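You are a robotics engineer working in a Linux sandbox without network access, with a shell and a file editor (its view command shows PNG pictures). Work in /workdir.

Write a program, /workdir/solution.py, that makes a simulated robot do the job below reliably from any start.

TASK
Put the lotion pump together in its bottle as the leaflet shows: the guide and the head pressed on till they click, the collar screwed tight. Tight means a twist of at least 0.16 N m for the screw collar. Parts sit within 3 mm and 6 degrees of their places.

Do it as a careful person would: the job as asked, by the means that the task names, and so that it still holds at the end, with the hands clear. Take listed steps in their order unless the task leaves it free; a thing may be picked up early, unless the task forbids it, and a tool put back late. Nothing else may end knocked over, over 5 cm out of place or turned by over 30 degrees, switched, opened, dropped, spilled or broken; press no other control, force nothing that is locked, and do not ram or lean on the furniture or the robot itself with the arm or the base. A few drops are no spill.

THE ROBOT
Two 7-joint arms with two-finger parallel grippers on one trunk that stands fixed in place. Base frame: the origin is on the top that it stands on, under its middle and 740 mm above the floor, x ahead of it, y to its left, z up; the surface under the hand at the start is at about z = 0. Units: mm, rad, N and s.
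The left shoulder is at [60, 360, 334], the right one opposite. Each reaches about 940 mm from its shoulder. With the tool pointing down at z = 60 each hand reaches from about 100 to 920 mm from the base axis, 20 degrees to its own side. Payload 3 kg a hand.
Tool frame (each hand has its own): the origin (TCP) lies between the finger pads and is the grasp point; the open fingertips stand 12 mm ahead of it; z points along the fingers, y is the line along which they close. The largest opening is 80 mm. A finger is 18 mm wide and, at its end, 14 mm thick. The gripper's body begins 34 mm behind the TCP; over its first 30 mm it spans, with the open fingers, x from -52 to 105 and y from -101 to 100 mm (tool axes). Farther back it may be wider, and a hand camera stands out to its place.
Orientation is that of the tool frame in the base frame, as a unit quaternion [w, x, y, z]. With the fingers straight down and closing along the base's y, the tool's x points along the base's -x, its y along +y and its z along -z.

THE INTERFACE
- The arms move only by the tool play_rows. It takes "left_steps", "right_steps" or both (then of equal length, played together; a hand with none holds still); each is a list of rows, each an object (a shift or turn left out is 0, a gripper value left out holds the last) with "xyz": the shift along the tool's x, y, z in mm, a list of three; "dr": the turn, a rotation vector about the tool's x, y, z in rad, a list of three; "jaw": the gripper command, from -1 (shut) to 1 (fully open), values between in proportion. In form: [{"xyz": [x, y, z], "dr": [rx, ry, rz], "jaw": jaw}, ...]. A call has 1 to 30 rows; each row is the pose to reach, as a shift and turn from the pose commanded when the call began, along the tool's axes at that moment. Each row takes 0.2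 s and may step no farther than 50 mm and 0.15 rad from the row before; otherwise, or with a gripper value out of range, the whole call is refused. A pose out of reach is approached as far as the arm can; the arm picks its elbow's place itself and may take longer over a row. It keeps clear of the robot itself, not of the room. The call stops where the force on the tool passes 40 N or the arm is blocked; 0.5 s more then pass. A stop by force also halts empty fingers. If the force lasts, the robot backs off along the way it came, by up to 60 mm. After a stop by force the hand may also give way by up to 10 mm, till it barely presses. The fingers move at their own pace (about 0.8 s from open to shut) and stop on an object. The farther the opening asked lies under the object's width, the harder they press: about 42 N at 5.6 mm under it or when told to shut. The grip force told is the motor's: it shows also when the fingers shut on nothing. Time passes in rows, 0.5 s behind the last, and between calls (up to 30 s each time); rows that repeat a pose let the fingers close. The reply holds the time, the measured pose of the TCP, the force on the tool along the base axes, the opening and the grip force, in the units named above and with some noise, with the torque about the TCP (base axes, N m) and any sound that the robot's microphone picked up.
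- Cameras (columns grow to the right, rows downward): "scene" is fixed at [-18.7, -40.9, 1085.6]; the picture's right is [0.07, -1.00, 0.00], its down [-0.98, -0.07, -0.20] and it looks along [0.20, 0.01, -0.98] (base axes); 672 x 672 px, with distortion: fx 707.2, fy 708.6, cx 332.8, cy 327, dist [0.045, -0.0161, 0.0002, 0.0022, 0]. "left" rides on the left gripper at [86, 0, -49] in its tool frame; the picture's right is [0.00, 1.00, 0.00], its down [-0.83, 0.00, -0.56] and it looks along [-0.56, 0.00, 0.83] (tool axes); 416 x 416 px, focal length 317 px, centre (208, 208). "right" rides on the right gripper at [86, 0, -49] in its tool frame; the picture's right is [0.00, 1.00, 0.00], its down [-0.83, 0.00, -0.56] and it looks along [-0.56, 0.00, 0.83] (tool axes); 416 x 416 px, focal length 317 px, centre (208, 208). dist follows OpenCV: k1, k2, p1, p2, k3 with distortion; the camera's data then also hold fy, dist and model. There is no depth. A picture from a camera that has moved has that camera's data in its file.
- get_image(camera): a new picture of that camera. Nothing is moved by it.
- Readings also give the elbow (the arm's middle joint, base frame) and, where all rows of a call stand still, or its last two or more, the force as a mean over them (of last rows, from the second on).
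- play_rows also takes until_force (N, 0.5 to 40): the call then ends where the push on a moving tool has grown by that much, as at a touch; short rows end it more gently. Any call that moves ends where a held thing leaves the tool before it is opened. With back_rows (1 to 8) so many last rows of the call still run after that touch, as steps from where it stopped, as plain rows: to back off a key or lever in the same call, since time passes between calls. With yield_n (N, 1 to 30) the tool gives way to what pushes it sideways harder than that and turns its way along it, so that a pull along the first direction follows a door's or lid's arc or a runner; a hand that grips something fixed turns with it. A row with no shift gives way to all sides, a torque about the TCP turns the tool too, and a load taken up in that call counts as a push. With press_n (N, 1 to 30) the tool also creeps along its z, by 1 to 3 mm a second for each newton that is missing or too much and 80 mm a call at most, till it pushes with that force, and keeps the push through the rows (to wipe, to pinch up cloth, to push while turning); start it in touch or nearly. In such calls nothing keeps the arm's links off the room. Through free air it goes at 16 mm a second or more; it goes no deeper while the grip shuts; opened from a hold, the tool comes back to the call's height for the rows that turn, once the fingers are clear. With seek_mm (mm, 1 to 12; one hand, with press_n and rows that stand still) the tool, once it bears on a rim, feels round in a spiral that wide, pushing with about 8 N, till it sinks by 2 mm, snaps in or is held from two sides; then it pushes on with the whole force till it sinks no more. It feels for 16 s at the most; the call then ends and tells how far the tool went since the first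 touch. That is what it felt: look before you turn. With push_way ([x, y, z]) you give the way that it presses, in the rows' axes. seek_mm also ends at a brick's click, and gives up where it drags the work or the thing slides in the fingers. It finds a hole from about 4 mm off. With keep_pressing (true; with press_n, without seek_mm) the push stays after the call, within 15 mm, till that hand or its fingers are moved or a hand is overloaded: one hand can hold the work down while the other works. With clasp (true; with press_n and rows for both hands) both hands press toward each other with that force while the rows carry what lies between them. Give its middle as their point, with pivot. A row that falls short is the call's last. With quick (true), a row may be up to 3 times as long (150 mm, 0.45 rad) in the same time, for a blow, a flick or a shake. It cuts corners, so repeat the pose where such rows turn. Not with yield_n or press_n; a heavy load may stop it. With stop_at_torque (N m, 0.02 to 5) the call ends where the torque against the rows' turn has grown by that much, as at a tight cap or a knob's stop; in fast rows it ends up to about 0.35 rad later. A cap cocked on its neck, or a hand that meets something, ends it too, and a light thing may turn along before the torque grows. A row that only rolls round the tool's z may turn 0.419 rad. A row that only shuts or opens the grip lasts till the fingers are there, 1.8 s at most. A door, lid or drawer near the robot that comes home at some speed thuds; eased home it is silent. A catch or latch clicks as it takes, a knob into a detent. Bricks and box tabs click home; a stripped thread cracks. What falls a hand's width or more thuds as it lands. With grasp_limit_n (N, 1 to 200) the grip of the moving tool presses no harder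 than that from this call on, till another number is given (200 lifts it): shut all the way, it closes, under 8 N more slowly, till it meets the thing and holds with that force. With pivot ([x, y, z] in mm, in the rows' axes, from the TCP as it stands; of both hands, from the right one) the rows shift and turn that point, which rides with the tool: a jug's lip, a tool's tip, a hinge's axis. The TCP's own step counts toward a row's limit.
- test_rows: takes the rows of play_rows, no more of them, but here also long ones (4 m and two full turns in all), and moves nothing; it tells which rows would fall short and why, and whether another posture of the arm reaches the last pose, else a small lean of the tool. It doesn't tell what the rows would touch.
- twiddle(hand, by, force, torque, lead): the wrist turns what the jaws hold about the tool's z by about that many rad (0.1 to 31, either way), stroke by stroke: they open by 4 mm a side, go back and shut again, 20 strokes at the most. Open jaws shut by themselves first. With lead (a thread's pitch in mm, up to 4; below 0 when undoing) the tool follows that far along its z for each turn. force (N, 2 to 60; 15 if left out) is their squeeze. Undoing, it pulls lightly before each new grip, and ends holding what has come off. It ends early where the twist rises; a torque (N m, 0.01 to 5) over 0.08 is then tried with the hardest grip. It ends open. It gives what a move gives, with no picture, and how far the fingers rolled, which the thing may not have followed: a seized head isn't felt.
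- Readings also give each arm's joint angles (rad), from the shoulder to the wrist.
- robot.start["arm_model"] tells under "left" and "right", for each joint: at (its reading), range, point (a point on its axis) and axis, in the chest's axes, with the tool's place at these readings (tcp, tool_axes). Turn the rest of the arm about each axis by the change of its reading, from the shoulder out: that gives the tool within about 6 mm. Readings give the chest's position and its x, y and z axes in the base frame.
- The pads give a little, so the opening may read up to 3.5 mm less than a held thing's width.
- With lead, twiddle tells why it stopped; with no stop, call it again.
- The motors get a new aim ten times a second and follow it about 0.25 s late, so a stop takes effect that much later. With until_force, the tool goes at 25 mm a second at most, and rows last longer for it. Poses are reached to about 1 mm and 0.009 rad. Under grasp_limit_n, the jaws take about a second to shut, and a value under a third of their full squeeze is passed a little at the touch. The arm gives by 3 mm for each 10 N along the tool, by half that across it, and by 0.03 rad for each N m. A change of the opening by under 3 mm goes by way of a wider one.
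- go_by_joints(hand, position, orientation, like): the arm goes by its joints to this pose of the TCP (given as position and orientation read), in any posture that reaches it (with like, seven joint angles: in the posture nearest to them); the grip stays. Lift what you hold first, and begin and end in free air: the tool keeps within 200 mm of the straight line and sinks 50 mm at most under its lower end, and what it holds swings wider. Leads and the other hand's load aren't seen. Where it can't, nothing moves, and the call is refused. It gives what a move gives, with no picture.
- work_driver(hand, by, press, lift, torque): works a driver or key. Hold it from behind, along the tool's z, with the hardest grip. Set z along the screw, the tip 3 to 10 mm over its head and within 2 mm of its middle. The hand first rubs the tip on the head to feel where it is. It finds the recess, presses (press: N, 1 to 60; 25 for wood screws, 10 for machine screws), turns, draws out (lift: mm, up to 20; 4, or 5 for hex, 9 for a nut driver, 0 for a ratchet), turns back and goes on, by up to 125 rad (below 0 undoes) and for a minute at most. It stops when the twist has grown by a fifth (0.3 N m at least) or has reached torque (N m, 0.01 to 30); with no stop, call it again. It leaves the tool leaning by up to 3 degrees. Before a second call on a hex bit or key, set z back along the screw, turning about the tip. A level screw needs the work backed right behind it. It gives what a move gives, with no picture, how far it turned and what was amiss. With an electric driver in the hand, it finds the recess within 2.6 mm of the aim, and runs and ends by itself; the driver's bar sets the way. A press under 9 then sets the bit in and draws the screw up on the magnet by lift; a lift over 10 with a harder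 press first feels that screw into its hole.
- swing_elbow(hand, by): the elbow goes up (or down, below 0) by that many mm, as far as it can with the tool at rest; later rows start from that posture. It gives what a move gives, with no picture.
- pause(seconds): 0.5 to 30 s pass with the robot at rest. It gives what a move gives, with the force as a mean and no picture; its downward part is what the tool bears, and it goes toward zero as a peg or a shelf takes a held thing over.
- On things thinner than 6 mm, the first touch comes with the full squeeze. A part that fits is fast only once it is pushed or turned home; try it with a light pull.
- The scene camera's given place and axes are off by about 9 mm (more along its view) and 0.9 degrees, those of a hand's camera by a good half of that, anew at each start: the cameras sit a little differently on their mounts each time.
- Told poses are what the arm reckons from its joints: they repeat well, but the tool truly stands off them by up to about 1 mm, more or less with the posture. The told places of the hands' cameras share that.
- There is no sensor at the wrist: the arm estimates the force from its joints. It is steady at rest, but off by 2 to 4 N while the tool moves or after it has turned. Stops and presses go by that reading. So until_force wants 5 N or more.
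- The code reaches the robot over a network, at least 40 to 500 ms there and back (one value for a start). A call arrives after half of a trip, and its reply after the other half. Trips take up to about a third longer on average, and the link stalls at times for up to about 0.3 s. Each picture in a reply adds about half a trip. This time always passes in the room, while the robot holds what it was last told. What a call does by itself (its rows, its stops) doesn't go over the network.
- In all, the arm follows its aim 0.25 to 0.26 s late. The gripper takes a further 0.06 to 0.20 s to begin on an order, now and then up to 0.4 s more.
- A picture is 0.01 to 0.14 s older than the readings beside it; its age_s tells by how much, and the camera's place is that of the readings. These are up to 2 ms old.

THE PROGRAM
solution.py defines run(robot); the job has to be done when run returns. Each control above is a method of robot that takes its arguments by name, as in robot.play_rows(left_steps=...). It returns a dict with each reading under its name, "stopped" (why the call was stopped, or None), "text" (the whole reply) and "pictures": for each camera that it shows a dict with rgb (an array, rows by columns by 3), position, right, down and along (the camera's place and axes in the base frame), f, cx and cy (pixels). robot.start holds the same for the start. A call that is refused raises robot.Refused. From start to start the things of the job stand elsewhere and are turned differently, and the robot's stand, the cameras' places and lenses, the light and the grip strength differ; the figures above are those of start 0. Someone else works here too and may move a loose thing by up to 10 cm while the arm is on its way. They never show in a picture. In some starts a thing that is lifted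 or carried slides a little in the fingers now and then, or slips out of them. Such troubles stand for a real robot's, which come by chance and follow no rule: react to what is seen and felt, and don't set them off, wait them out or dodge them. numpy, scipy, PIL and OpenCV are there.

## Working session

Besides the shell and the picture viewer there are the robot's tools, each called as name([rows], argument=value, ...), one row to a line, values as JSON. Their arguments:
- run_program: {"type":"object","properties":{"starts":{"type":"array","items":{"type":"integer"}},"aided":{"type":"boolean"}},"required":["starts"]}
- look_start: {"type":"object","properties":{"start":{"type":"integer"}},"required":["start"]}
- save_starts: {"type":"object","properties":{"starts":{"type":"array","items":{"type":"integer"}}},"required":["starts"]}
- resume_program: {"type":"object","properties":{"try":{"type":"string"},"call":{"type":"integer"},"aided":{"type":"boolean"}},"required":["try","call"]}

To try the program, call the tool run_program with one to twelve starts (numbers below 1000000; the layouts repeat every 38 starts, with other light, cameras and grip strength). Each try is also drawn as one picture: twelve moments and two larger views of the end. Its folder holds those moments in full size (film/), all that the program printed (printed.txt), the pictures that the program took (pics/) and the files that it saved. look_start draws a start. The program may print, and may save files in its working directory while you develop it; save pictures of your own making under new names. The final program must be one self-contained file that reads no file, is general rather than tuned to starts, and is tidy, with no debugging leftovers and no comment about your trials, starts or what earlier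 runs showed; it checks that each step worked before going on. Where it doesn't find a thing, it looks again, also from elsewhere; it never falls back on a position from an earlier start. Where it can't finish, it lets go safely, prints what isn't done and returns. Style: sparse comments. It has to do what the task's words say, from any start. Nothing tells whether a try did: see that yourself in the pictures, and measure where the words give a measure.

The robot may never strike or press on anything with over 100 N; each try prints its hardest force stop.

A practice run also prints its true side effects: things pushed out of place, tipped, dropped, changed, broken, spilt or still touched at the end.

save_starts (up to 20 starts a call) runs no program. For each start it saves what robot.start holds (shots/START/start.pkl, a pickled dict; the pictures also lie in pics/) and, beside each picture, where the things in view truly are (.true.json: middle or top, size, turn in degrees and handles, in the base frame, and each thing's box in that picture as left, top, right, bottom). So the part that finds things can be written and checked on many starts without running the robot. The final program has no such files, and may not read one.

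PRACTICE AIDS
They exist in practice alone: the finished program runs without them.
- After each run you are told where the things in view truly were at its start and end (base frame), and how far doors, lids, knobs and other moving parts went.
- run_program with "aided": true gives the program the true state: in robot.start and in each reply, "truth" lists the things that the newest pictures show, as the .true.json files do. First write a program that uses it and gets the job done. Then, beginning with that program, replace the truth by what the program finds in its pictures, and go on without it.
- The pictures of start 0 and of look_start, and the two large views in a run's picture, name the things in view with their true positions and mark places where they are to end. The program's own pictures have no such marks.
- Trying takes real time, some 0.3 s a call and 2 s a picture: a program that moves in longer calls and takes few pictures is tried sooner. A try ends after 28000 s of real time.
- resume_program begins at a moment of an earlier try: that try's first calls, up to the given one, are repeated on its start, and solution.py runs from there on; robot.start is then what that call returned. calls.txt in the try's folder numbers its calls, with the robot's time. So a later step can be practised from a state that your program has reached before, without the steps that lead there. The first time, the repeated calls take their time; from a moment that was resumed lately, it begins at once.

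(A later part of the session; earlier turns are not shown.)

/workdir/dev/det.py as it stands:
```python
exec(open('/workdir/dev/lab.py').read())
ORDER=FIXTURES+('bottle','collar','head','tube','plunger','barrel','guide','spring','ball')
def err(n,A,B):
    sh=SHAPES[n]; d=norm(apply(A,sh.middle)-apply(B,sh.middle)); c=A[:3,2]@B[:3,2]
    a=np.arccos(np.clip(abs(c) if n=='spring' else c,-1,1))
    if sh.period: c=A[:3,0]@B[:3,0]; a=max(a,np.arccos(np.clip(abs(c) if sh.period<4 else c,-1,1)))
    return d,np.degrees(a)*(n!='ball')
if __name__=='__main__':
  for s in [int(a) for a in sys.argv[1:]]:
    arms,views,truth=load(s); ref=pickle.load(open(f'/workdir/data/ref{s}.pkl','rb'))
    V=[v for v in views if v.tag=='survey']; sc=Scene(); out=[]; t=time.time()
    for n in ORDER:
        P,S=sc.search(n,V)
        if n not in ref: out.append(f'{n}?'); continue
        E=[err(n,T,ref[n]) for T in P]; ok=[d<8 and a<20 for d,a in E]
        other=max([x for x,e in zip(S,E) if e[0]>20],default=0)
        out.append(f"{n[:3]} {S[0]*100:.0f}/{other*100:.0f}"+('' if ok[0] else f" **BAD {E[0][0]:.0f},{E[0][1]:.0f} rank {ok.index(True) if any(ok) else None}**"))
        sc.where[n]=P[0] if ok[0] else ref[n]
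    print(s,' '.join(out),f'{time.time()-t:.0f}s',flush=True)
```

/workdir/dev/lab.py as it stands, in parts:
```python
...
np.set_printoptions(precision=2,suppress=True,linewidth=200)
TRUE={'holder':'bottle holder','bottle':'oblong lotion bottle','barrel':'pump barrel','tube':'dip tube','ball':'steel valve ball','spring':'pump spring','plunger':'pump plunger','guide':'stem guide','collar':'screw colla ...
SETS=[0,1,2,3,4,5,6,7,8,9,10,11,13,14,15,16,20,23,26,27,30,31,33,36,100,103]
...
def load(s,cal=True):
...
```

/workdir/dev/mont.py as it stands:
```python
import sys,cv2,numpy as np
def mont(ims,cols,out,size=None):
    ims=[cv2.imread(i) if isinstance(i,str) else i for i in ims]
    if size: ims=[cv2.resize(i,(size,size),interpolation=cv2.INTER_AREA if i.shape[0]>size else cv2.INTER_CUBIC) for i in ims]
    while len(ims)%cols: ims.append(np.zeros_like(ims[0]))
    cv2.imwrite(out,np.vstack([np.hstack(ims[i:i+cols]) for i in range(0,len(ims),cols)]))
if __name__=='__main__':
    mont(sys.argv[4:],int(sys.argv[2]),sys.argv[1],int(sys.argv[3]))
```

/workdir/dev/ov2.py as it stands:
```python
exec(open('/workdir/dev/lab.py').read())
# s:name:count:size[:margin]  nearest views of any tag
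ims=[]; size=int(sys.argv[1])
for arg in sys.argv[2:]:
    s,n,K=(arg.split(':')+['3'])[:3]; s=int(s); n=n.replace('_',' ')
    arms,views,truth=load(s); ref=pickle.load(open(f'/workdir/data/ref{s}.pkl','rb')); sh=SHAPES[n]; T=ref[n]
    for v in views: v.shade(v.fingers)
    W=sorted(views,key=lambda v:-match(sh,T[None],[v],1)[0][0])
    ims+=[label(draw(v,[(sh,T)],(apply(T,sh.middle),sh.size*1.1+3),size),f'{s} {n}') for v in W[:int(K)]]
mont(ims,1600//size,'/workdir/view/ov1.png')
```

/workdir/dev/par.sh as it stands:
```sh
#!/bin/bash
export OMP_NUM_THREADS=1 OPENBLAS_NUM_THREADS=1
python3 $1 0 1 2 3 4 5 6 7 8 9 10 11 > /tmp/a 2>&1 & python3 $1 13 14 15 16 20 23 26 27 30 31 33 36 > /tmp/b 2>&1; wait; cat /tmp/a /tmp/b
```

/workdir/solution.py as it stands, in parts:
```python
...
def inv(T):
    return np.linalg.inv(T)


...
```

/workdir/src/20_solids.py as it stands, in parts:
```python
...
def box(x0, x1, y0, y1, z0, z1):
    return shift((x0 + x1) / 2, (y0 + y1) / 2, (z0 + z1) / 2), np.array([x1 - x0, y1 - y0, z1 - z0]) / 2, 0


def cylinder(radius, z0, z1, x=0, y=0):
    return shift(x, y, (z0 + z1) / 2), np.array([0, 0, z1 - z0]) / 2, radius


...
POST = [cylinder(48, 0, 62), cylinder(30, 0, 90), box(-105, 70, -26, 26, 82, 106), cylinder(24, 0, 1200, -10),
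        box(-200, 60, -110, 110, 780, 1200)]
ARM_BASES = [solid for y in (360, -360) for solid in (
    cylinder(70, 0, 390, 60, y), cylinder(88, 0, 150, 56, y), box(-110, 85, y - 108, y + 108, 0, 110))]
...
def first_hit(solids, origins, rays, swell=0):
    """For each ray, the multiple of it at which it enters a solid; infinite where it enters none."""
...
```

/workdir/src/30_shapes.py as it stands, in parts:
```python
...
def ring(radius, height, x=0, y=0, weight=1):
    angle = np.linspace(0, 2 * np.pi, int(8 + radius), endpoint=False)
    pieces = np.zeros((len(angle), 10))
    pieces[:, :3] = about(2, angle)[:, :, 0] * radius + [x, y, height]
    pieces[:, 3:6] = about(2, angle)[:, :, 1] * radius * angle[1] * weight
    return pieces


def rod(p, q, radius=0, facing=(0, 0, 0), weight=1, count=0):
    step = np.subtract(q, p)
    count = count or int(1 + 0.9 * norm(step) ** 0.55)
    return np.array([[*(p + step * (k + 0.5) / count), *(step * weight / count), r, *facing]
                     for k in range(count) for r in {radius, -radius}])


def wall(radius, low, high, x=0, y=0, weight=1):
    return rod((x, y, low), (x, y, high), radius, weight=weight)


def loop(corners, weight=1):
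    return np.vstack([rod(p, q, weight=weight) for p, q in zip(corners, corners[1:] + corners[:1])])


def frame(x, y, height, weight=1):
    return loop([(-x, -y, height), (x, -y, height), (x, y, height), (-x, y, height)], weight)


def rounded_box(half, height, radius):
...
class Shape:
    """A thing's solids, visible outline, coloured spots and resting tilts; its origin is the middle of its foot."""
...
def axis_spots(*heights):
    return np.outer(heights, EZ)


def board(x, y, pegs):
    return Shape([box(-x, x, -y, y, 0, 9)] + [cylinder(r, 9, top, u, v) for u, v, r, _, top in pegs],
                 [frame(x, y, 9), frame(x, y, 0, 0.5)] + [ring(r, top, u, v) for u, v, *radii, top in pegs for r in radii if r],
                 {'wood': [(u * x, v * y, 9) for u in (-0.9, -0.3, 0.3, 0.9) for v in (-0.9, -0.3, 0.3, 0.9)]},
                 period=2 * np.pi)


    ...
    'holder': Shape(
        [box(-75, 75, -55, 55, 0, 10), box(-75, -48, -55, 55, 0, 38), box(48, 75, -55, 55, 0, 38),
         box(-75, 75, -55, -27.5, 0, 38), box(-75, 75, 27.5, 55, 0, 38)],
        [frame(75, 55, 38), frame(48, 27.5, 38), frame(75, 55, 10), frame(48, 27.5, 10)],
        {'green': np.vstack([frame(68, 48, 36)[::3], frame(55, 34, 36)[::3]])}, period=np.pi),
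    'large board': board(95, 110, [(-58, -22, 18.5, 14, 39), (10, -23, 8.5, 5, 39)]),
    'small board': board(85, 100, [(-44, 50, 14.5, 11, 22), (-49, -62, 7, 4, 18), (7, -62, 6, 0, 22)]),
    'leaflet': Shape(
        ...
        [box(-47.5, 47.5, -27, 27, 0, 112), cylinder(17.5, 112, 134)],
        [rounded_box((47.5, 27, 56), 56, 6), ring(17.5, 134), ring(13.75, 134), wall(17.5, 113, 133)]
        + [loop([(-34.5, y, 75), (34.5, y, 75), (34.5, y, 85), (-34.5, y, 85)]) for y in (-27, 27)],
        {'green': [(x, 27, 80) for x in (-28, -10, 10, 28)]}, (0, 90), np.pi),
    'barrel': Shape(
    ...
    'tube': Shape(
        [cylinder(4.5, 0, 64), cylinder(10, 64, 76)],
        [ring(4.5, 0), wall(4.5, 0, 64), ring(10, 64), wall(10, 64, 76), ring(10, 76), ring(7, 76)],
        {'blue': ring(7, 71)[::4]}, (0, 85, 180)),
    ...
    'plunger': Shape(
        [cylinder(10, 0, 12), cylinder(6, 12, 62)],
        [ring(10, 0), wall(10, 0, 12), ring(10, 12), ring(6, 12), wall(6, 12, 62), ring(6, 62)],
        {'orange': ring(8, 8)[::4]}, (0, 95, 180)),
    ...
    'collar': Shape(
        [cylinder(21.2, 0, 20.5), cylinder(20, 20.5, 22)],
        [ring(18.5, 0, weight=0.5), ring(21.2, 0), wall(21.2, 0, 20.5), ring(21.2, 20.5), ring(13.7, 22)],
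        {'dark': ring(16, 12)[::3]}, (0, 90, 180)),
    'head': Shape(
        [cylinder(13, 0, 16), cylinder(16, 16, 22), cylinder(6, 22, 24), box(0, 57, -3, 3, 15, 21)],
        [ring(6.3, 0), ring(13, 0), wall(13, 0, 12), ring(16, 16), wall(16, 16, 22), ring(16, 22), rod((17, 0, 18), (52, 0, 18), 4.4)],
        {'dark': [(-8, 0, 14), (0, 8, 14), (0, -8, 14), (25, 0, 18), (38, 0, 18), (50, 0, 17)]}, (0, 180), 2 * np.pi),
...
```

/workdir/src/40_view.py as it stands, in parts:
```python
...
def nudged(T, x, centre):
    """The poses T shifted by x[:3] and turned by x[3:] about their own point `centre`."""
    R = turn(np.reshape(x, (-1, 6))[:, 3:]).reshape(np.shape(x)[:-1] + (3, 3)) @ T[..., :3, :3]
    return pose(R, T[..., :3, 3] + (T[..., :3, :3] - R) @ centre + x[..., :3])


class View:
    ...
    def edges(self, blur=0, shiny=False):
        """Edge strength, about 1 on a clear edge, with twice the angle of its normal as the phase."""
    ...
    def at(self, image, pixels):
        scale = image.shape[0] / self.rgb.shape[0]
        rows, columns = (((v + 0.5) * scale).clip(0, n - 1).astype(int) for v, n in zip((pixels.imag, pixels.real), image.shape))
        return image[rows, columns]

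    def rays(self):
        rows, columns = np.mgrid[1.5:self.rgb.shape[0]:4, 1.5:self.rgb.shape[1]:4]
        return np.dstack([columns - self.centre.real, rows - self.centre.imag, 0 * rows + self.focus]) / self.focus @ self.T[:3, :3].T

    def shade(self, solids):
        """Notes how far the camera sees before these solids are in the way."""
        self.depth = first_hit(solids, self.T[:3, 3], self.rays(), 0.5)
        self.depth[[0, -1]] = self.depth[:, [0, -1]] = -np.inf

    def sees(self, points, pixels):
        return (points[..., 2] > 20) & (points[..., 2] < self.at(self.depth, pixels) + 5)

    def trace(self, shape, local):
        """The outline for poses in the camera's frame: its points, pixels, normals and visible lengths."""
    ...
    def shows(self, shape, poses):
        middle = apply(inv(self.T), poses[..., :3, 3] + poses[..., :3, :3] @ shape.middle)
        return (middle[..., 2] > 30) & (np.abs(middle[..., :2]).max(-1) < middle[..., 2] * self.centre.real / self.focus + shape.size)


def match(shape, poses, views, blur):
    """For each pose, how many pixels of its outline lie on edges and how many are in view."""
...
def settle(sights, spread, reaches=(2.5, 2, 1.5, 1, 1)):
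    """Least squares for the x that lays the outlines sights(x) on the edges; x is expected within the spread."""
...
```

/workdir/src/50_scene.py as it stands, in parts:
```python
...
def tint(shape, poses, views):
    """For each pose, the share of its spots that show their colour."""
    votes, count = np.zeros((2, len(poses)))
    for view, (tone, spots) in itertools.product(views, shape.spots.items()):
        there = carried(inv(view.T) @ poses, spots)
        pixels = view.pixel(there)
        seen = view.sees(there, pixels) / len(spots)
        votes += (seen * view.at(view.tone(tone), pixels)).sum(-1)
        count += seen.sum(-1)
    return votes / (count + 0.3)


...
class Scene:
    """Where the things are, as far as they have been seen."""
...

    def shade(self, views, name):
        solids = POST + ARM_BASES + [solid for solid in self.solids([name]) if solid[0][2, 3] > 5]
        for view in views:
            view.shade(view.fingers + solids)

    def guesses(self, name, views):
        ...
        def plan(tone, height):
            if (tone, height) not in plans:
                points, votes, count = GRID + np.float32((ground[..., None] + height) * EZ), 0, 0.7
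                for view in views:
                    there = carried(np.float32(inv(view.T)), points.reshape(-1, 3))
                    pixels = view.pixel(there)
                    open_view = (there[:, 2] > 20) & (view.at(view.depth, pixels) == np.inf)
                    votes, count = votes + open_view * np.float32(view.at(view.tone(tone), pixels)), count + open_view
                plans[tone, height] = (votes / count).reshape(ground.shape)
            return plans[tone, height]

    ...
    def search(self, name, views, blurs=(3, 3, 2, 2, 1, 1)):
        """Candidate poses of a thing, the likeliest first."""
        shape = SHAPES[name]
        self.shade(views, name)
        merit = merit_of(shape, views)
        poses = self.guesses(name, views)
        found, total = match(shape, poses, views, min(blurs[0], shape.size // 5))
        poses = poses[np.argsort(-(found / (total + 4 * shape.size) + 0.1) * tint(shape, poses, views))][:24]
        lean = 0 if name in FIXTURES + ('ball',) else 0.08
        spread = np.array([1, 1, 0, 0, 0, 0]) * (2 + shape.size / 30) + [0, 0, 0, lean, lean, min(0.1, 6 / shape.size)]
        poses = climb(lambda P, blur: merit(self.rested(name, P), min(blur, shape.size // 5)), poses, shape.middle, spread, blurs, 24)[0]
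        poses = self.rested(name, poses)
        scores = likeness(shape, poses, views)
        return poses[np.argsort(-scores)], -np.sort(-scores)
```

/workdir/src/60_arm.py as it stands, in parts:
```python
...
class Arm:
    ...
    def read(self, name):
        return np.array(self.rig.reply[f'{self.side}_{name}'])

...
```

View /workdir/view/ov1.png

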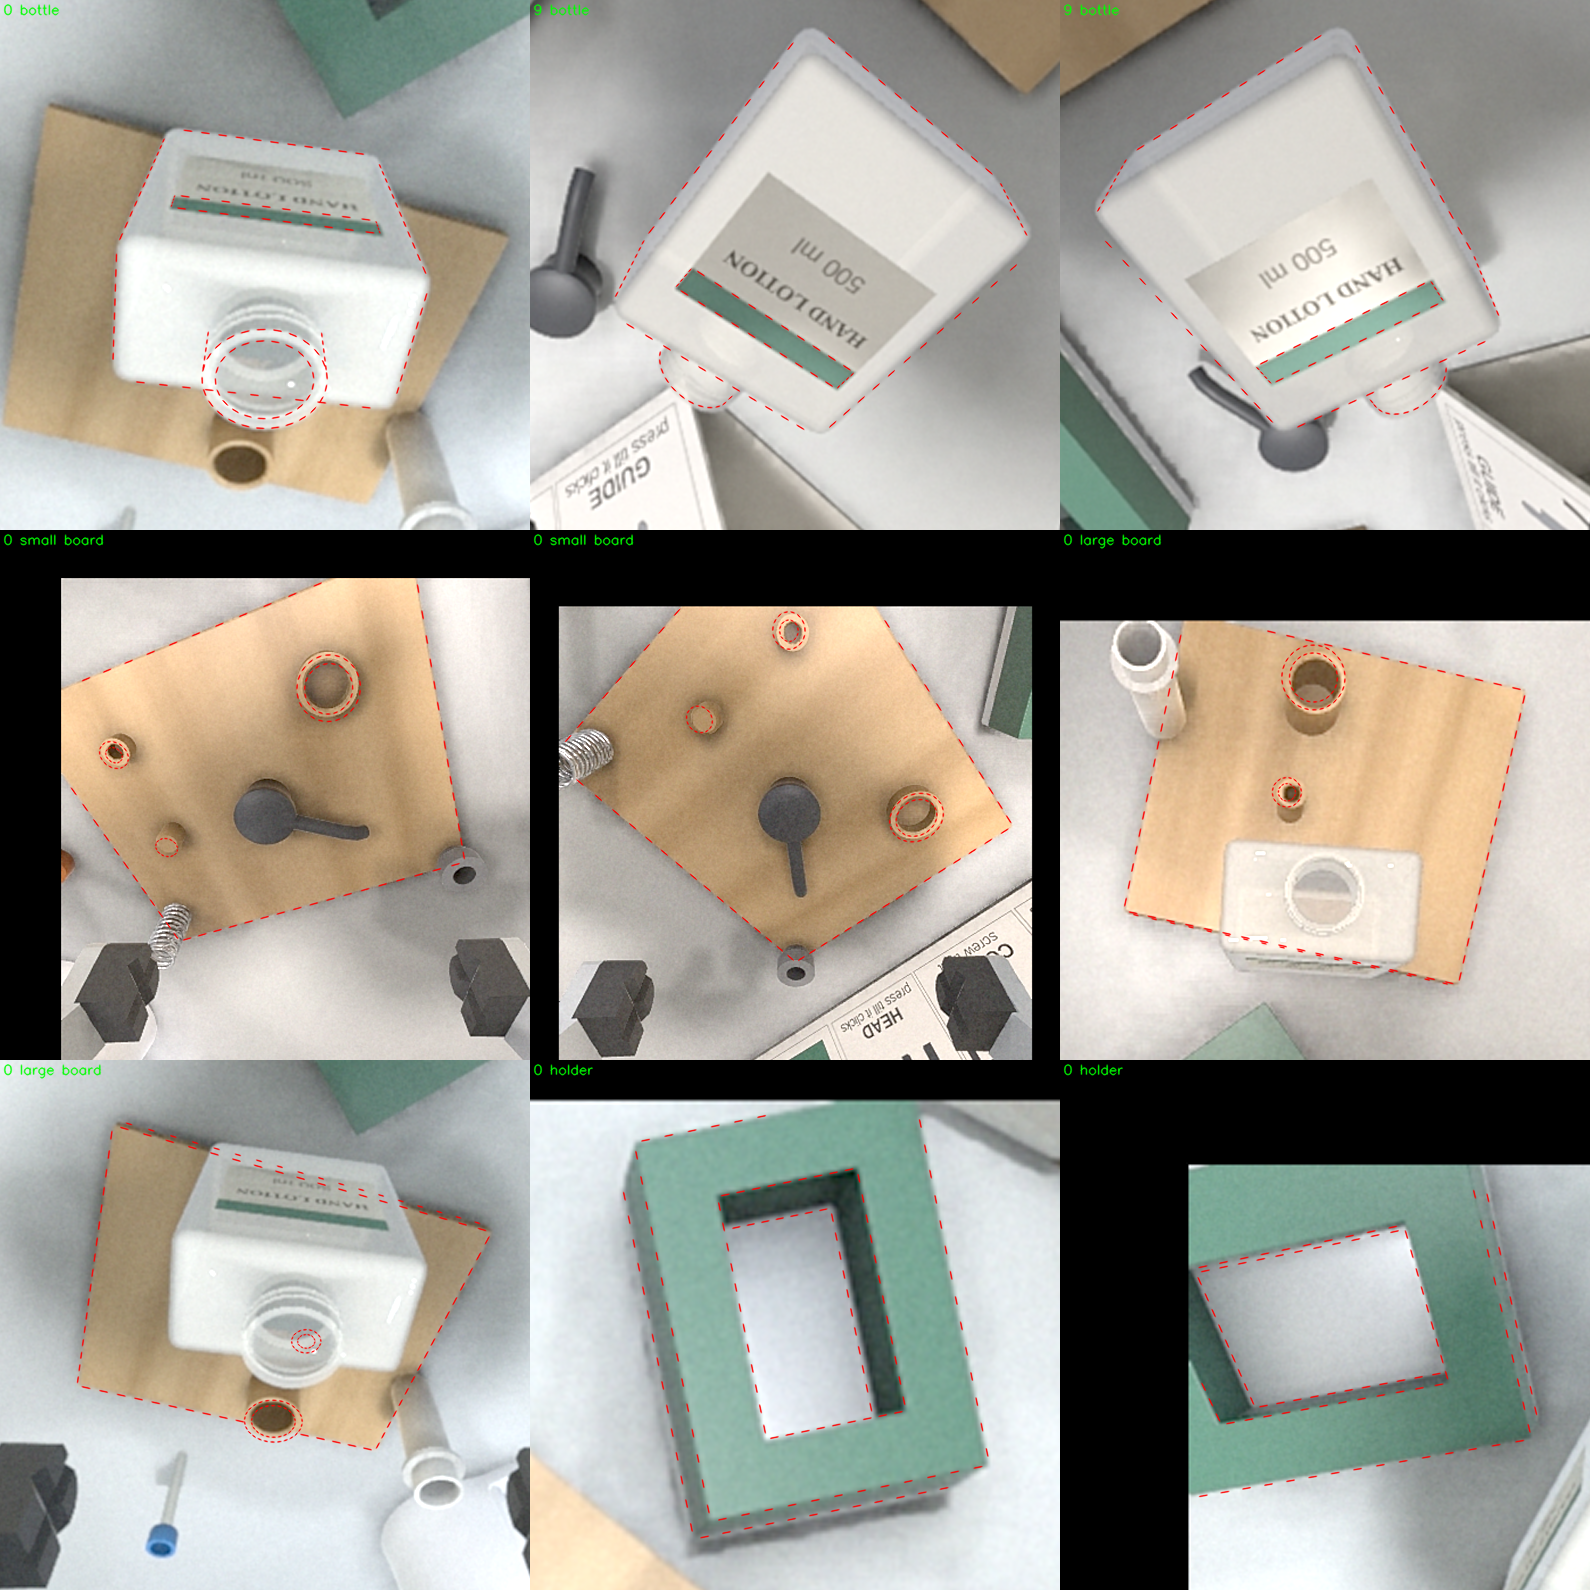

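```bash
cd /workdir && cat > dev/fitshape.py <<'E'
exec(open('/workdir/dev/lab.py').read())
import re
T_={
'bottle':("Shape([box(-hx,hx,-hy,hy,0,H),cylinder(ro,H,top)],[rounded_box((hx,hy,H/2),H/2,rr),ring(ro,top),ring(ri,top),wall(rw,H+1,top-1)]+[loop([(-sx,y,s0),(sx,y,s0),(sx,y,s1),(-sx,y,s1)]) for y in (-hy-sy,hy+sy)],{},(0,90),np.pi)",dict(hx=47.5,hy=27,H=112,rr=6,ro=17.5,ri=13.75,top=134,rw=17.5,sx=34.5,s0=75,s1=85,sy=0.3)),
'holder':("Shape([box(-X,X,-Y,Y,0,f),box(-X,-x,-Y,Y,0,H),box(x,X,-Y,Y,0,H),box(-X,X,-Y,-y,0,H),box(-X,X,y,Y,0,H)],[frame(X,Y,H),frame(x,y,H),frame(X,Y,f),frame(x,y,f)],{},period=np.pi)",dict(X=75,Y=55,x=48,y=27.5,H=38,f=10)),
'large board':("board(X,Y,[(a,b,r,ri,h),(c,d,r2,ri2,h2)])",dict(X=95,Y=110,a=-58,b=-22,r=18.5,ri=14,h=39,c=10,d=-23,r2=8.5,ri2=5,h2=39)),
'small board':("board(X,Y,[(a,b,r,ri,h),(c,d,r2,ri2,h2),(e,f,r3,0,h3)])",dict(X=85,Y=100,a=-44,b=50,r=14.5,ri=11,h=22,c=-49,d=-62,r2=7,ri2=4,h2=18,e=7,f=-62,r3=6,h3=22)),
'barrel':("Shape([cylinder(r0,0,z1),cylinder(r,z1,top),cylinder(rf,f0,f1)],[ring(r0,0),ring(r,z1),wall(r,z1,f0),ring(rf,f0),ring(rf,f1),wall(r,f1,top),ring(r,top),ring(ri,top)],{})",dict(r0=9.3,z1=8,r=13,top=86,rf=17.5,f0=70,f1=73,ri=10.7)),
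'tube':("Shape([cylinder(r0,0,z1),cylinder(r,z1,top)],[ring(r0,0),wall(r0,0,z1),ring(r,z1),wall(r,z1,top),ring(r,top),ring(ri,top)],{})",dict(r0=4.5,z1=64,r=10,top=76,ri=7)),
'plunger':("Shape([cylinder(r0,0,z1),cylinder(r,z1,top)],[ring(r0,z0),wall(r0,0,z1),ring(r0,z1),ring(r,z1),wall(r,z1,top),ring(r,top)],{})",dict(r0=10,z1=12,r=6,top=62,z0=0.5)),
'guide':("Shape([cylinder(r0,0,z1),cylinder(r,z1,top)],[ring(r0,z0),wall(r0,1,z1),ring(r,z1),wall(r,z1,top),ring(r,top),ring(ri,top),ring(rb,0)],{})",dict(r0=10.2,z1=8,r=13,top=18,ri=6.4,rb=7,z0=1)),
'collar':("Shape([cylinder(r,0,z1),cylinder(r-1.2,z1,top)],[ring(r,z0),wall(r,0,z1),ring(r,z1),ring(ri,top)],{})",dict(r=21.2,z1=20.5,top=22,ri=13.7,z0=0.2)),
'head':("Shape([cylinder(r0,0,z1),cylinder(r,z1,top),cylinder(6,top,24),box(0,57,-3,3,15,21)],[ring(r0,0),wall(r0,0,12),ring(r,z1),wall(r,z1,top),ring(r,top),rod((17,0,n0),(48,0,n1),nr)],{},period=6.28)",dict(r0=13,z1=16,r=16,top=22,n0=18,n1=18,nr=4.4)),
'spring':("Shape([cylinder(r,0,top)],[ring(r,z0),wall(r,0.5,39.5),ring(r,z1),ring(ri,top)],{'glinting':axis_spots(4)})",dict(r=9.25,top=40,z1=39.5,z0=0.5,ri=7.3)),
}
def sharp(sh,T,v):
    _,px,n,l=(a[0] for a in v.trace(sh,(inv(v.T)@T)[None]))
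    e=map_coordinates(v.edges(0,sh.shiny),[px.imag,px.real],order=1)
    return (l*((e*n.conj()**2).real-0.15)).sum()
for n in sys.argv[1:]:
    n=n.replace('_',' '); code,p=T_[n]; make=lambda p:eval(code,{**globals(),**p}); sh=make(p); D=[]
    for s in SETS[:24]:
        arms,views,truth=load(s); ref=pickle.load(open(f'/workdir/data/ref{s}.pkl','rb')); sc=Scene(); sc.where=ref
        if n not in ref: continue
        views=[v for v in views if v.shows(sh,ref[n])]; sc.shade(views,n); t=truth[TRUE[n]]
        V=sorted(views,key=lambda v:-match(sh,ref[n][None],[v],1)[0][0])[:4 if sh.size>60 else 3]
        T=ref[n]; sp=np.array([2,2,0.3,0,0,.03]) if t['tilt']<2 else np.array([2,2,2,.05,.05,.05])
        D.append([T,V,sp])
    for it in range(4):
        for d in D:
            x=settle(lambda x:[(v,sh,inv(v.T)@nudged(d[0],x,sh.middle),0.2) for v in d[1]],d[2],(1.5,1)); d[0]=nudged(d[0],x,sh.middle)
        for k in p:
            steps=np.array([-3,-2,-1,0,1,2,3])*[0.8,0.4,0.2,0.1][it]
            sc_=[]
            for e in steps:
                S=make({**p,k:p[k]+e}); sc_.append(sum(sharp(S,T,v) for T,V,_ in D for v in V))
            p[k]=round(float(p[k]+steps[np.argmax(sc_)]),2)
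        sh=make(p)
    print(n,p,flush=True)
E
export OMP_NUM_THREADS=1 OPENBLAS_NUM_THREADS=1
python3 dev/fitshape.py bottle holder large_board small_board spring > /tmp/a 2>&1 & python3 dev/fitshape.py barrel tube plunger guide collar head > /tmp/b 2>&1; wait; cat /tmp/a /tmp/b
```

```text
bottle {'hx': 47.5, 'hy': 27.0, 'H': 111.3, 'rr': 5.5, 'ro': 17.5, 'ri': 14.35, 'top': 133.4, 'rw': 17.6, 'sx': 35.2, 's0': 75.8, 's1': 86.1, 'sy': -0.1}
holder {'X': 74.9, 'Y': 55.0, 'x': 48.6, 'y': 28.0, 'H': 38.0, 'f': 10.8}
large board {'X': 94.7, 'Y': 109.8, 'a': -55.0, 'b': -20.0, 'r': 17.9, 'ri': 14.2, 'h': 39.1, 'c': 10.1, 'd': -20.0, 'r2': 5.0, 'ri2': 5.0, 'h2': 38.9}
small board {'X': 84.9, 'Y': 99.9, 'a': -45.2, 'b': 50.0, 'r': 14.3, 'ri': 10.6, 'h': 19.5, 'c': -50.1, 'd': -60.2, 'r2': 7.1, 'ri2': 4.0, 'h2': 18.6, 'e': 5.1, 'f': -60.2, 'r3': 5.6, 'h3': 22.6}
spring {'r': 9.25, 'top': 38.8, 'z1': 38.9, 'z0': 1.9, 'ri': 9.3}
barrel {'r0': 13.0, 'z1': 5.6, 'r': 13.3, 'top': 85.9, 'rf': 17.5, 'f0': 73.0, 'f1': 73.0, 'ri': 13.2}
tube {'r0': 4.4, 'z1': 65.7, 'r': 9.9, 'top': 76.0, 'ri': 7.0}
plunger {'r0': 10.0, 'z1': 12.5, 'r': 6.1, 'top': 61.1, 'z0': 2.6}
guide {'r0': 10.2, 'z1': 8.0, 'r': 13.1, 'top': 18.1, 'ri': 6.4, 'rb': 8.5, 'z0': 0.7}
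collar {'r': 21.5, 'z1': 20.9, 'top': 21.8, 'ri': 13.6, 'z0': -0.4}
head {'r0': 12.9, 'z1': 19.4, 'r': 16.0, 'top': 22.2, 'n0': 18.9, 'n1': 18.5, 'nr': 3.8}
```

```bash
cd /workdir && python3 - <<'E'
s=open('src/30_shapes.py').read()
s=s.replace("box(-75, -48, -55, 55, 0, 38), box(48, 75, -55, 55, 0, 38)","box(-75, -48.5, -55, 55, 0, 38), box(48.5, 75, -55, 55, 0, 38)").replace("-27.5, 0, 38), box(-75, 75, 27.5,","-28, 0, 38), box(-75, 75, 28,")
s=s.replace("frame(48, 27.5, 38), frame(75, 55, 10), frame(48, 27.5, 10)","frame(48.5, 28, 38), frame(75, 55, 10.5), frame(48.5, 28, 10.5)")
s=s.replace("[(-58, -22, 18.5, 14, 39), (10, -23, 8.5, 5, 39)]","[(-55, -20, 18, 14.2, 39), (10, -20, 8.8, 5, 39)]")
s=s.replace("[(-44, 50, 14.5, 11, 22), (-49, -62, 7, 4, 18), (7, -62, 6, 0, 22)]","[(-45, 50, 14.3, 10.6, 19.5), (-50, -60, 7, 4, 18.5), (5, -60, 5.6, 0, 22.5)]")
s=s.replace("rounded_box((47.5, 27, 56), 56, 6), ring(17.5, 134), ring(13.75, 134)","rounded_box((47.5, 27, 55.8), 55.8, 5.5), ring(17.5, 134), ring(14.3, 134)")
s=s.replace("(-34.5, y, 75), (34.5, y, 75), (34.5, y, 85), (-34.5, y, 85)","(-35.2, y, 76), (35.2, y, 76), (35.2, y, 86), (-35.2, y, 86)")
s=s.replace("{'green': [(x, 27, 80) for x in (-28, -10, 10, 28)]}","{'edgy': np.vstack([ring(15, 130)[::4, :3], [(x, y, 78) for x in (-30, 0, 30) for y in (-27, 27)]])}")
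open('src/30_shapes.py','w').write(s)
E
dev/par.sh dev/ref.py | cut -c1-250; python3 dev/ov2.py 320 23:barrel:2 36:barrel:1 0:barrel:2 14:tube:2 14:plunger:2 10:guide:1 26:collar:2 13:head:2 2:guide:1 8:spring:1 16:spring:1 1:spring:1 3:ball:1 9:bottle:1
```

```text
0 hold 0.75/0.8 bott 0.68/0.8 barr 0.63/0.2 tube 0.63/0.7 ball 0.32/0.5 spri 0.40/0.9 plun 0.63/1.1 guid 0.60/0.8 coll 0.63/1.3 head 0.66/0.8 leaf 0.90/0.4 smal 0.77/0.5 larg 0.68/0.7
1 hold 0.77/0.8 bott 0.76T92/90 barr 0.62/0.7 tube 0.63/0.8 ball 0.42/0.6 spri 0.56/0.6 plun 0.65/1.1 guid 0.67/0.6 coll 0.58T18/17 head 0.58/0.8 leaf 0.92/0.3 smal 0.77/0.7 larg 0.77/0.9
2 hold 0.72/0.2 bott 0.63T6/6 barr 0.54/1.0 tube 0.61/0.6 ball 0.34/0.6 spri 0.46/0.3 plun 0.55/0.3 guid 0.40T67/66 coll 0.60/0.7 head 0.57/0.4 leaf 0.89/0.3 smal 0.74/0.1 larg 0.77/0.3
3 hold 0.70/1.1 bott 0.62/1.0 barr 0.62/0.2 tube 0.71/0.6 ball 0.41/0.9 spri 0.35/0.6 plun 0.63/0.9 guid 0.52/1.8 coll 0.63/1.2 head 0.58/0.9 leaf 0.92/1.0 smal 0.80/1.2 larg 0.67/1.1
4 hold 0.72/0.6 bott 0.59T10/10 barr 0.57/0.9 tube 0.60/0.5 ball 0.47/1.2 spri 0.42/0.3 plun 0.56/0.6 guid 0.54/0.3 coll 0.60/0.8 head 0.57/0.5 leaf 0.87/0.6 smal 0.77/0.6 larg 0.73/0.8
5 hold 0.80/0.3 bott 0.63T7/7 barr 0.54/1.5 tube 0.55/1.1 ball 0.30T0/96 spri 0.46/0.7 plun 0.61/0.5 guid 0.52/1.1 coll 0.81/0.2 head 0.61/0.1 leaf 0.89/0.3 smal 0.74/0.1 larg 0.78/0.9
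6 hold 0.72/0.3 bott 0.55T91/90 barr 0.54/0.6 tube 0.62/0.5 ball 0.33/1.0 spri 0.34/1.1 plun 0.51/0.4 guid 0.35T68/66 coll 0.67/0.7 head 0.60/1.5 leaf 0.78/0.7 smal 0.77/0.6 larg 0.76/0.7
7 hold 0.73/0.6 bott 0.67/0.6 barr 0.61/1.2 tube 0.60/0.6 ball 0.33/1.0 spri 0.36/1.6 plun 0.59/0.7 guid 0.56/0.6 coll 0.70/0.9 head 0.67/0.3 leaf 0.88/1.7 smal 0.84/0.1 larg 0.68/0.8
8 hold 0.69/1.0 bott 0.52/0.6 barr 0.64/0.7 tube 0.59/1.3 ball 0.38/0.6 spri 0.35T89/90 plun 0.54/0.7 guid 0.68/0.4 coll 0.55/0.8 head 0.63/0.2 leaf 0.78/0.2 smal 0.76/0.2 larg 0.77/0.3
9 hold 0.74/0.1 bott 0.69T93/90 barr 0.67/0.7 tube 0.66/0.5 ball 0.30/1.1 spri 0.45/0.6 plun 0.63/0.2 guid 0.71/0.4 coll 0.72/1.1 head 0.62/0.9 leaf 0.90/1.2 smal 0.79/0.5 larg 0.77/0.4
10 hold 0.79/0.6 bott 0.63/0.9 barr 0.60/0.9 tube 0.63/0.7 ball 0.53/0.8 spri 0.46/2.1 plun 0.63/0.8 guid 0.48T91/90 coll 0.70/0.7 head 0.60/0.3 leaf 0.81/1.8 smal 0.87/0.1 larg 0.79/0.4
11 hold 0.77/0.8 bott 0.62/1.0 barr 0.67/1.1 tube 0.63/2.1 ball 0.39/0.5 spri 0.53/0.5 plun 0.61/0.4 guid 0.57/1.3 coll 0.62/1.0 head 0.65/1.0 leaf 0.90/0.8 smal 0.78/0.7 larg 0.82/1.0
13 hold 0.76/0.0 bott 0.71T92/90 barr 0.65/0.5 tube 0.62/0.7 ball 0.30/0.4 spri 0.28/0.6 plun 0.59/0.8 guid 0.47/0.9 coll 0.68/0.8 head 0.60T179/180 leaf 0.90/1.1 smal 0.77/0.3 larg 0.78/0.3
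14 hold 0.69/0.4 bott 0.62/0.6 barr 0.58/1.0 tube 0.54T83/85 ball 0.43/0.1 spri 0.55/0.3 plun 0.70T94/95 guid 0.51/1.2 coll 0.67/0.9 head 0.62/0.5 leaf 0.91/0.7 smal 0.78/1.0 larg 0.72/0.9
15 hold 0.79/0.7 bott 0.66/0.6 barr 0.64/0.2 tube 0.61/0.6 ball 0.36/0.7 spri 0.48/0.4 plun 0.60/0.4 guid 0.73/0.5 coll 0.66/0.2 head 0.68/0.6 leaf 0.90/0.7 smal 0.80/0.8 larg 0.76/0.9
16 hold 0.73/0.3 bott 0.57/1.0 barr 0.65/0.2 tube 0.55/0.6 ball 0.48/0.9 spri 0.38T91/90 plun 0.58/0.8 guid 0.54/0.8 coll 0.64/0.5 head 0.58/1.1 leaf 0.92/1.3 smal 0.79/1.1 larg 0.74/0.3
20 hold 0.70/0.7 bott 0.63T9/9 barr 0.63/0.6 tube 0.72/0.7 ball 0.42/0.4 spri 0.33/0.3 plun 0.60/0.4 guid 0.40T89/90 coll 0.72/0.5 head 0.58/1.3 leaf 0.90/0.3 smal 0.79/0.7 larg 0.69/0.9
23 hold 0.70/0.7 bott 0.62T6/6 barr 0.58T87/86 tube 0.65/0.5 ball 0.46/0.7 spri 0.49/0.6 plun 0.57/0.4 guid 0.53/0.6 coll 0.51/0.7 head 0.49/1.5 leaf 0.92/0.4 smal 0.74/0.7 larg 0.73/0.8
26 hold 0.84/1.0 bott 0.72/0.5 barr 0.64/0.8 tube 0.64/1.3 ball 0.43/0.3 spri 0.51/0.7 plun 0.63/0.2 guid 0.49T90/90 coll 0.66T19/21 head 0.70/0.8 leaf 0.90/0.3 smal 0.82/0.4 larg 0.61/0.3
27 hold 0.81/0.4 bott 0.66T92/90 barr 0.65/0.4 tube 0.68/0.6 ball 0.40/0.5 spri 0.49/1.0 plun 0.63/0.3 guid 0.73/0.7 coll 0.70/0.5 head 0.69/1.0 leaf 0.83/1.5 smal 0.82/0.7 larg 0.75/0.5
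30 hold 0.74/0.4 bott 0.65T93/90 barr 0.62/0.8 tube 0.53T93/94 ball 0.28/0.9 spri 0.45/0.7 plun 0.65/0.5 guid 0.55/0.7 coll 0.59T13/13 head 0.68/0.7 leaf 0.84/0.9 smal 0.78/0.3 larg 0.76/0.4
31 hold 0.78/1.0 bott 0.60T92/90 barr 0.60/0.3 tube 0.57/0.9 ball 0.30/0.3 spri 0.37/0.8 plun 0.69T92/95 guid 0.53/0.6 coll 0.74/0.8 head 0.64/0.7 leaf 0.92/1.2 smal 0.75/0.6 larg 0.76/0.7
33 hold 0.80/0.6 bott 0.64T12/12 barr 0.63/0.5 tube 0.58/0.7 ball 0.41/0.6 spri 0.51/0.7 plun 0.56/0.2 guid 0.64/1.3 coll 0.65T20/19 head 0.69/0.8 leaf 0.97/0.7 smal 0.76/0.6 larg 0.70/0.5
36 hold 0.79/0.2 bott 0.59/0.1 barr 0.65T86/86 tube 0.69/0.7 ball 0.23/1.3 spri 0.23T82/90 plun 0.60/0.8 guid 0.56/0.6 coll 0.68/0.7 head 0.65/1.2 leaf 0.89/1.1 smal 0.78/0.6 larg 0.76/0.1
```

View /workdir/view/ov1.png

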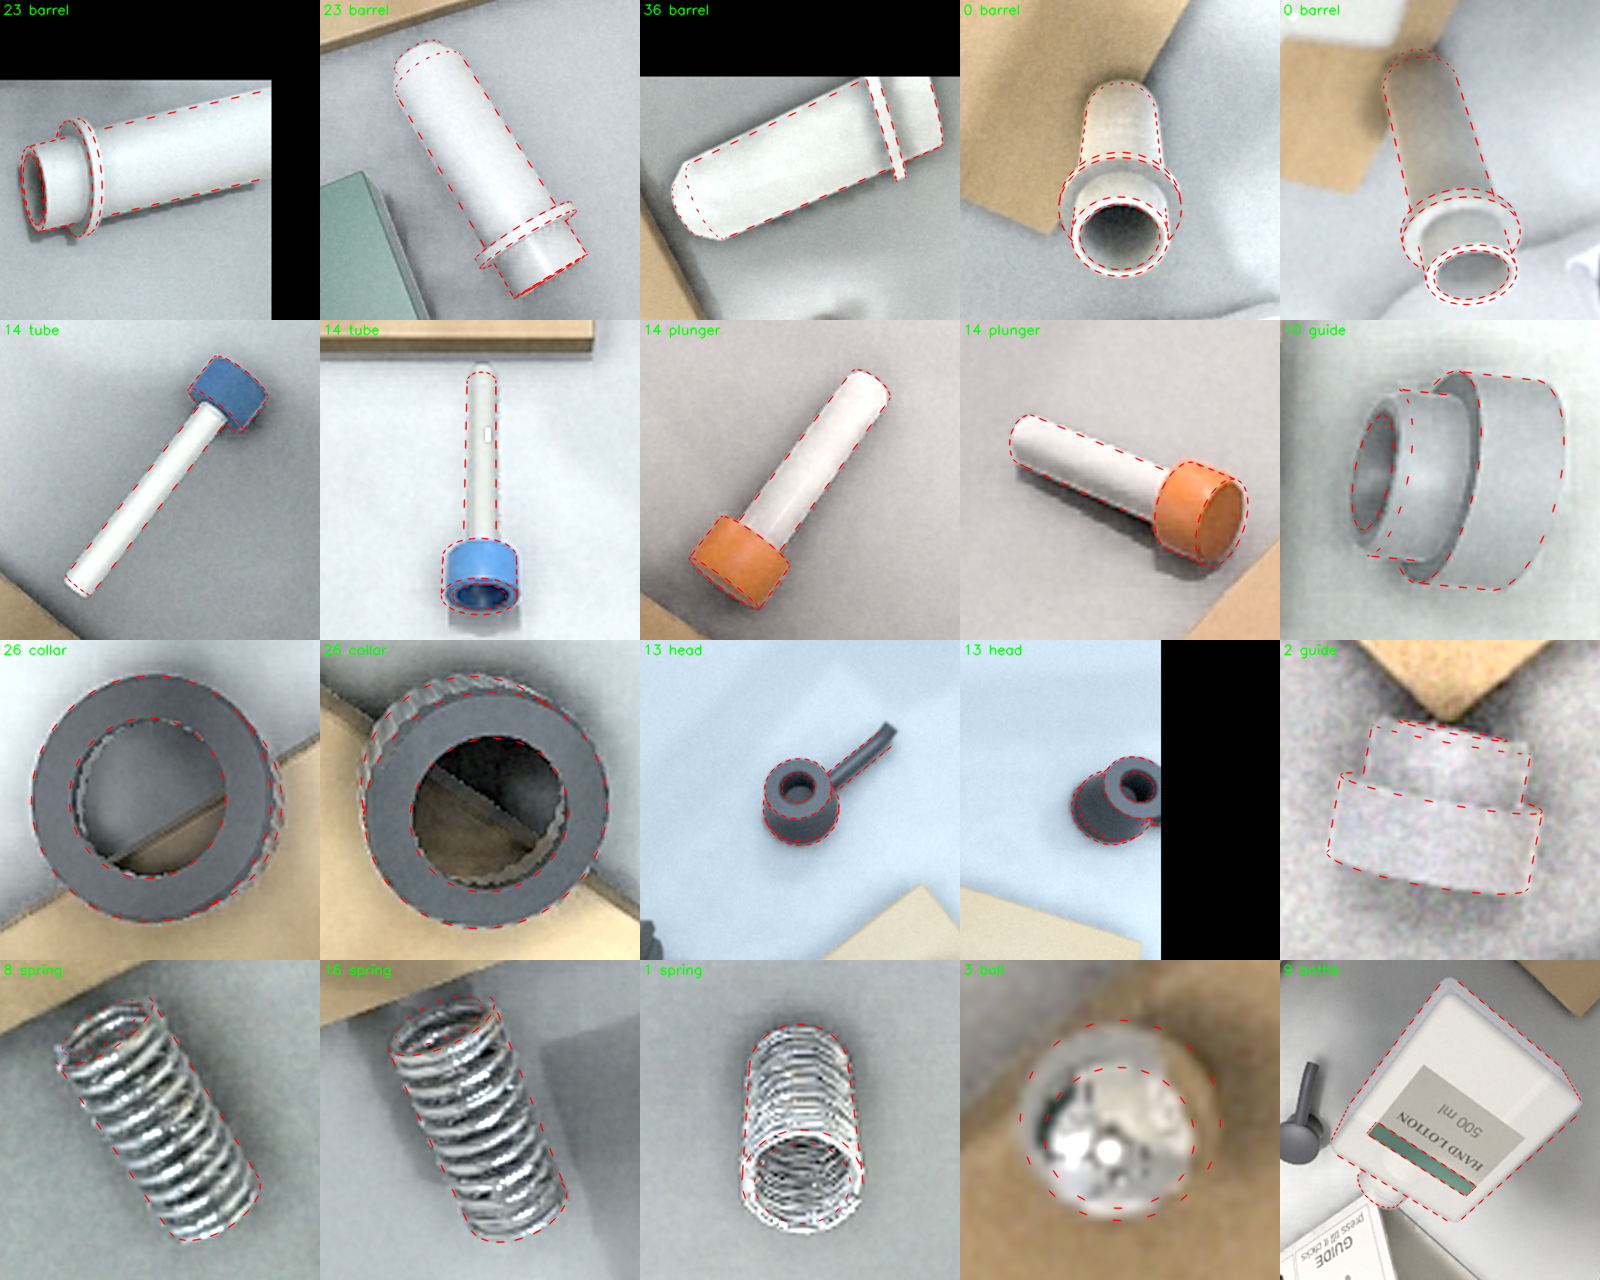

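```bash
cd /workdir && python3 - <<'E'
s=open('src/30_shapes.py').read()
s=s.replace("[cylinder(4.5, 0, 64), cylinder(10, 64, 76)]","[cylinder(4.5, 0, 65), cylinder(10, 65, 76)]").replace("wall(4.5, 0, 64), ring(10, 64), wall(10, 64, 76)","wall(4.5, 0, 64), ring(10, 65), wall(10, 65, 76)")
s=s.replace("[cylinder(10, 0, 12), cylinder(6, 12, 62)]","[cylinder(8, 0, 1.3), cylinder(10, 1.3, 12), cylinder(6, 12, 62)]").replace("[ring(10, 0), wall(10, 0, 12), ring(10, 12)","[ring(10, 1.3), wall(10, 1.3, 12), ring(10, 12)")
s=s.replace("[cylinder(21.2, 0, 20.5), cylinder(20, 20.5, 22)]","[cylinder(21.4, 0, 21), cylinder(20, 21, 22)]").replace("ring(21.2, 0), wall(21.2, 0, 20.5), ring(21.2, 20.5), ring(13.7, 22)","ring(21.4, 0), wall(21.4, 0, 21), ring(21.4, 21), ring(13.6, 22)")
s=s.replace("[cylinder(13, 0, 16), cylinder(16, 16, 22), cylinder(6, 22, 24), box(0, 57, -3, 3, 15, 21)]","[cylinder(13, 0, 19), cylinder(16, 19, 22), cylinder(6, 22, 24), box(0, 57, -2.6, 2.6, 16, 21)]")
s=s.replace("wall(13, 0, 12), ring(16, 16), wall(16, 16, 22), ring(16, 22), rod((17, 0, 18), (52, 0, 18), 4.4)","wall(13, 0, 10), ring(16, 19), wall(16, 19, 22), ring(16, 22), rod((17, 0, 18.8), (50, 0, 18.4), 3.8)")
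open('src/30_shapes.py','w').write(s)
s=open('src/40_view.py').read()
s=s.replace('''    def shade(self, solids):
        """Notes how far the camera sees before these solids are in the way."""
        self.depth = first_hit(solids, self.T[:3, 3], self.rays(), 0.5)
''','''    def shade(self, solids, ignored=()):
        """Notes how far the camera sees before the solids are in the way, and blanks out the ignored ones."""
        self.depth = first_hit(solids, self.T[:3, 3], self.rays(), 0.5)
        self.depth[np.isfinite(first_hit(ignored, self.T[:3, 3], self.rays(), 3))] = -np.inf
''')
open('src/40_view.py','w').write(s)
s=open('src/50_scene.py').read()
s=s.replace('''    def shade(self, views, name):
        solids = POST + ARM_BASES + [solid for solid in self.solids([name]) if solid[0][2, 3] > 5]
        for view in views:
            view.shade(view.fingers + solids)
''','''    def shade(self, views, name, blank=False):
        solids = POST + ARM_BASES + [solid for solid in self.solids([name]) if solid[0][2, 3] > 4.6]
        for view in views:
            view.shade([] if blank else view.fingers + solids, view.fingers + solids if blank else [])
''').replace("self.shade(views, name)\n        merit","self.shade(views, name, blank=True)\n        merit")
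s=s.replace("open_view = (there[:, 2] > 20) & (view.at(view.depth, pixels) == np.inf)","seen = view.sees(there, pixels)").replace("open_view","seen")
open('src/50_scene.py','w').write(s)
E
dev/par.sh dev/det.py
```

```text
0 hol 72/0 lar 63/0 sma 71/0 lea 48/0 bot 61/0 col 66/0 hea 59/0 tub 49/7 plu 37/2 bar 52/28 gui 53/0 spr 33/2 bal 25/16 10s
1 hol 72/0 lar 74/0 sma 69/0 lea 49/0 bot 65/0 col 61/0 hea 55/0 tub 51/6 plu 27/3 bar 53/0 gui 60/0 spr 35/2 bal 24/2 9s
2 hol 73/0 lar 70/0 sma 69/0 lea 45/0 bot 53/0 col 64/0 **BAD 1,177 rank 1** hea 58/0 tub 45/5 plu 48/8 bar 48/18 gui 28/28 **BAD 595,49 rank None** spr 41/0 bal 17/9 10s
3 hol 68/0 lar 67/0 sma 75/0 lea 52/0 bot 56/0 col 64/0 **BAD 1,179 rank 1** hea 52/0 tub 55/9 plu 54/5 bar 40/25 gui 43/31 spr 30/1 bal 28/5 10s
4 hol 70/0 lar 67/0 sma 72/0 lea 45/0 bot 49/0 col 63/0 **BAD 1,179 rank 1** hea 51/0 tub 50/3 plu 44/7 bar 29/17 **BAD 1,177 rank None** gui 48/0 spr 33/0 bal 43/7 11s
5 hol 78/0 lar 66/0 sma 70/0 lea 49/0 bot 54/0 col 71/0 **BAD 2,176 rank 1** hea 59/0 tub 44/2 plu 54/3 bar 34/16 gui 42/0 spr 42/10 bal 35/3 10s
6 hol 71/0 lar 72/0 sma 72/0 lea 47/0 bot 50/0 col 60/0 **BAD 2,174 rank 1** hea 49/0 tub 47/5 plu 24/3 bar 30/15 **BAD 2,180 rank None** gui 38/0 spr 27/0 bal 32/7 11s
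7 hol 72/0 lar 68/0 sma 74/0 lea 45/0 bot 60/0 col 69/0 hea 57/0 tub 48/5 plu 32/3 bar 54/16 gui 48/0 spr 32/1 bal 31/7 10s
8 hol 70/0 lar 71/0 sma 70/0 lea 47/0 bot 48/0 col 62/0 **BAD 0,179 rank 1** hea 52/0 tub 32/11 plu 31/4 bar 54/19 gui 57/0 spr 20/0 bal 27/2 10s
9 hol 71/0 lar 72/0 sma 72/0 lea 45/0 bot 55/0 col 67/0 **BAD 4,171 rank 1** hea 56/0 tub 47/5 plu 43/15 bar 60/4 gui 60/0 spr 39/0 bal 26/7 11s
10 hol 72/0 lar 73/0 sma 78/0 lea 45/0 bot 60/0 col 72/26 hea 60/0 tub 50/0 plu 56/6 bar 46/23 gui 33/29 spr 35/0 bal 51/18 11s
11 hol 77/0 lar 75/0 sma 76/0 lea 50/0 bot 55/0 col 71/0 **BAD 2,175 rank 1** hea 58/0 tub 48/4 plu 44/4 bar 62/21 gui 51/0 spr 48/2 bal 26/16 10s
13 hol 74/0 lar 75/0 sma 74/0 lea 49/0 bot 58/0 col 71/0 hea 61/0 tub 44/4 plu 27/3 bar 52/0 gui 44/44 **BAD 569,97 rank 2** spr 19/0 bal 22/6 10s
14 hol 72/0 lar 73/0 sma 73/0 lea 46/0 bot 56/0 col 70/38 hea 59/0 tub 42/0 plu 57/0 bar 45/24 gui 47/0 spr 53/0 bal 29/16 10s
15 hol 75/0 lar 69/0 sma 75/0 lea 54/0 bot 60/0 col 64/0 **BAD 2,175 rank 1** hea 54/0 tub 51/3 plu 46/13 bar 36/25 **BAD 2,178 rank None** gui 68/0 spr 36/2 bal 29/11 10s
16 hol 68/0 lar 72/0 sma 74/0 lea 48/0 bot 51/0 col 64/0 **BAD 1,178 rank 1** hea 52/0 tub 43/3 plu 38/8 bar 48/18 gui 49/0 spr 31/0 bal 44/12 10s
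20 hol 68/0 lar 64/0 sma 77/0 lea 51/0 bot 53/0 col 68/0 **BAD 1,178 rank 1** hea 54/0 tub 55/7 plu 25/6 bar 55/22 gui 30/30 **BAD 299,85 rank None** spr 23/0 bal 42/4 11s
23 hol 67/0 lar 71/0 sma 74/0 lea 51/0 bot 53/0 col 60/0 hea 43/0 tub 47/0 plu 38/2 bar 54/0 gui 45/0 spr 41/0 bal 40/4 11s
26 hol 77/0 lar 62/0 sma 77/0 lea 51/0 bot 64/0 col 57/0 **BAD 1,169 rank 1** hea 65/0 tub 38/11 plu 47/7 bar 41/0 gui 39/0 spr 38/2 bal 28/12 11s
27 hol 77/0 lar 73/0 sma 77/0 lea 46/0 bot 57/0 col 67/0 **BAD 1,177 rank 2** hea 58/0 tub 48/13 plu 38/3 bar 53/0 gui 67/0 spr 46/0 bal 24/4 10s
30 hol 72/0 lar 73/0 sma 75/0 lea 48/0 bot 58/0 col 52/0 **BAD 2,166 rank 2** hea 60/0 tub 42/0 plu 28/1 bar 57/24 gui 42/0 spr 33/10 bal 19/15 10s
31 hol 73/0 lar 73/0 sma 72/0 lea 49/0 bot 51/0 col 68/43 hea 56/0 tub 46/4 plu 57/0 bar 45/24 gui 45/0 spr 30/1 bal 28/2 10s
33 hol 76/0 lar 69/0 sma 75/0 lea 56/0 bot 53/0 col 65/0 hea 51/0 tub 42/0 plu 49/10 bar 53/21 gui 55/0 spr 49/0 bal 25/3 10s
36 hol 74/0 lar 73/0 sma 73/0 lea 46/0 bot 53/0 col 74/0 hea 54/0 tub 53/7 plu 29/3 bar 57/0 gui 45/0 spr 8/2 bal 25/7 10s
```

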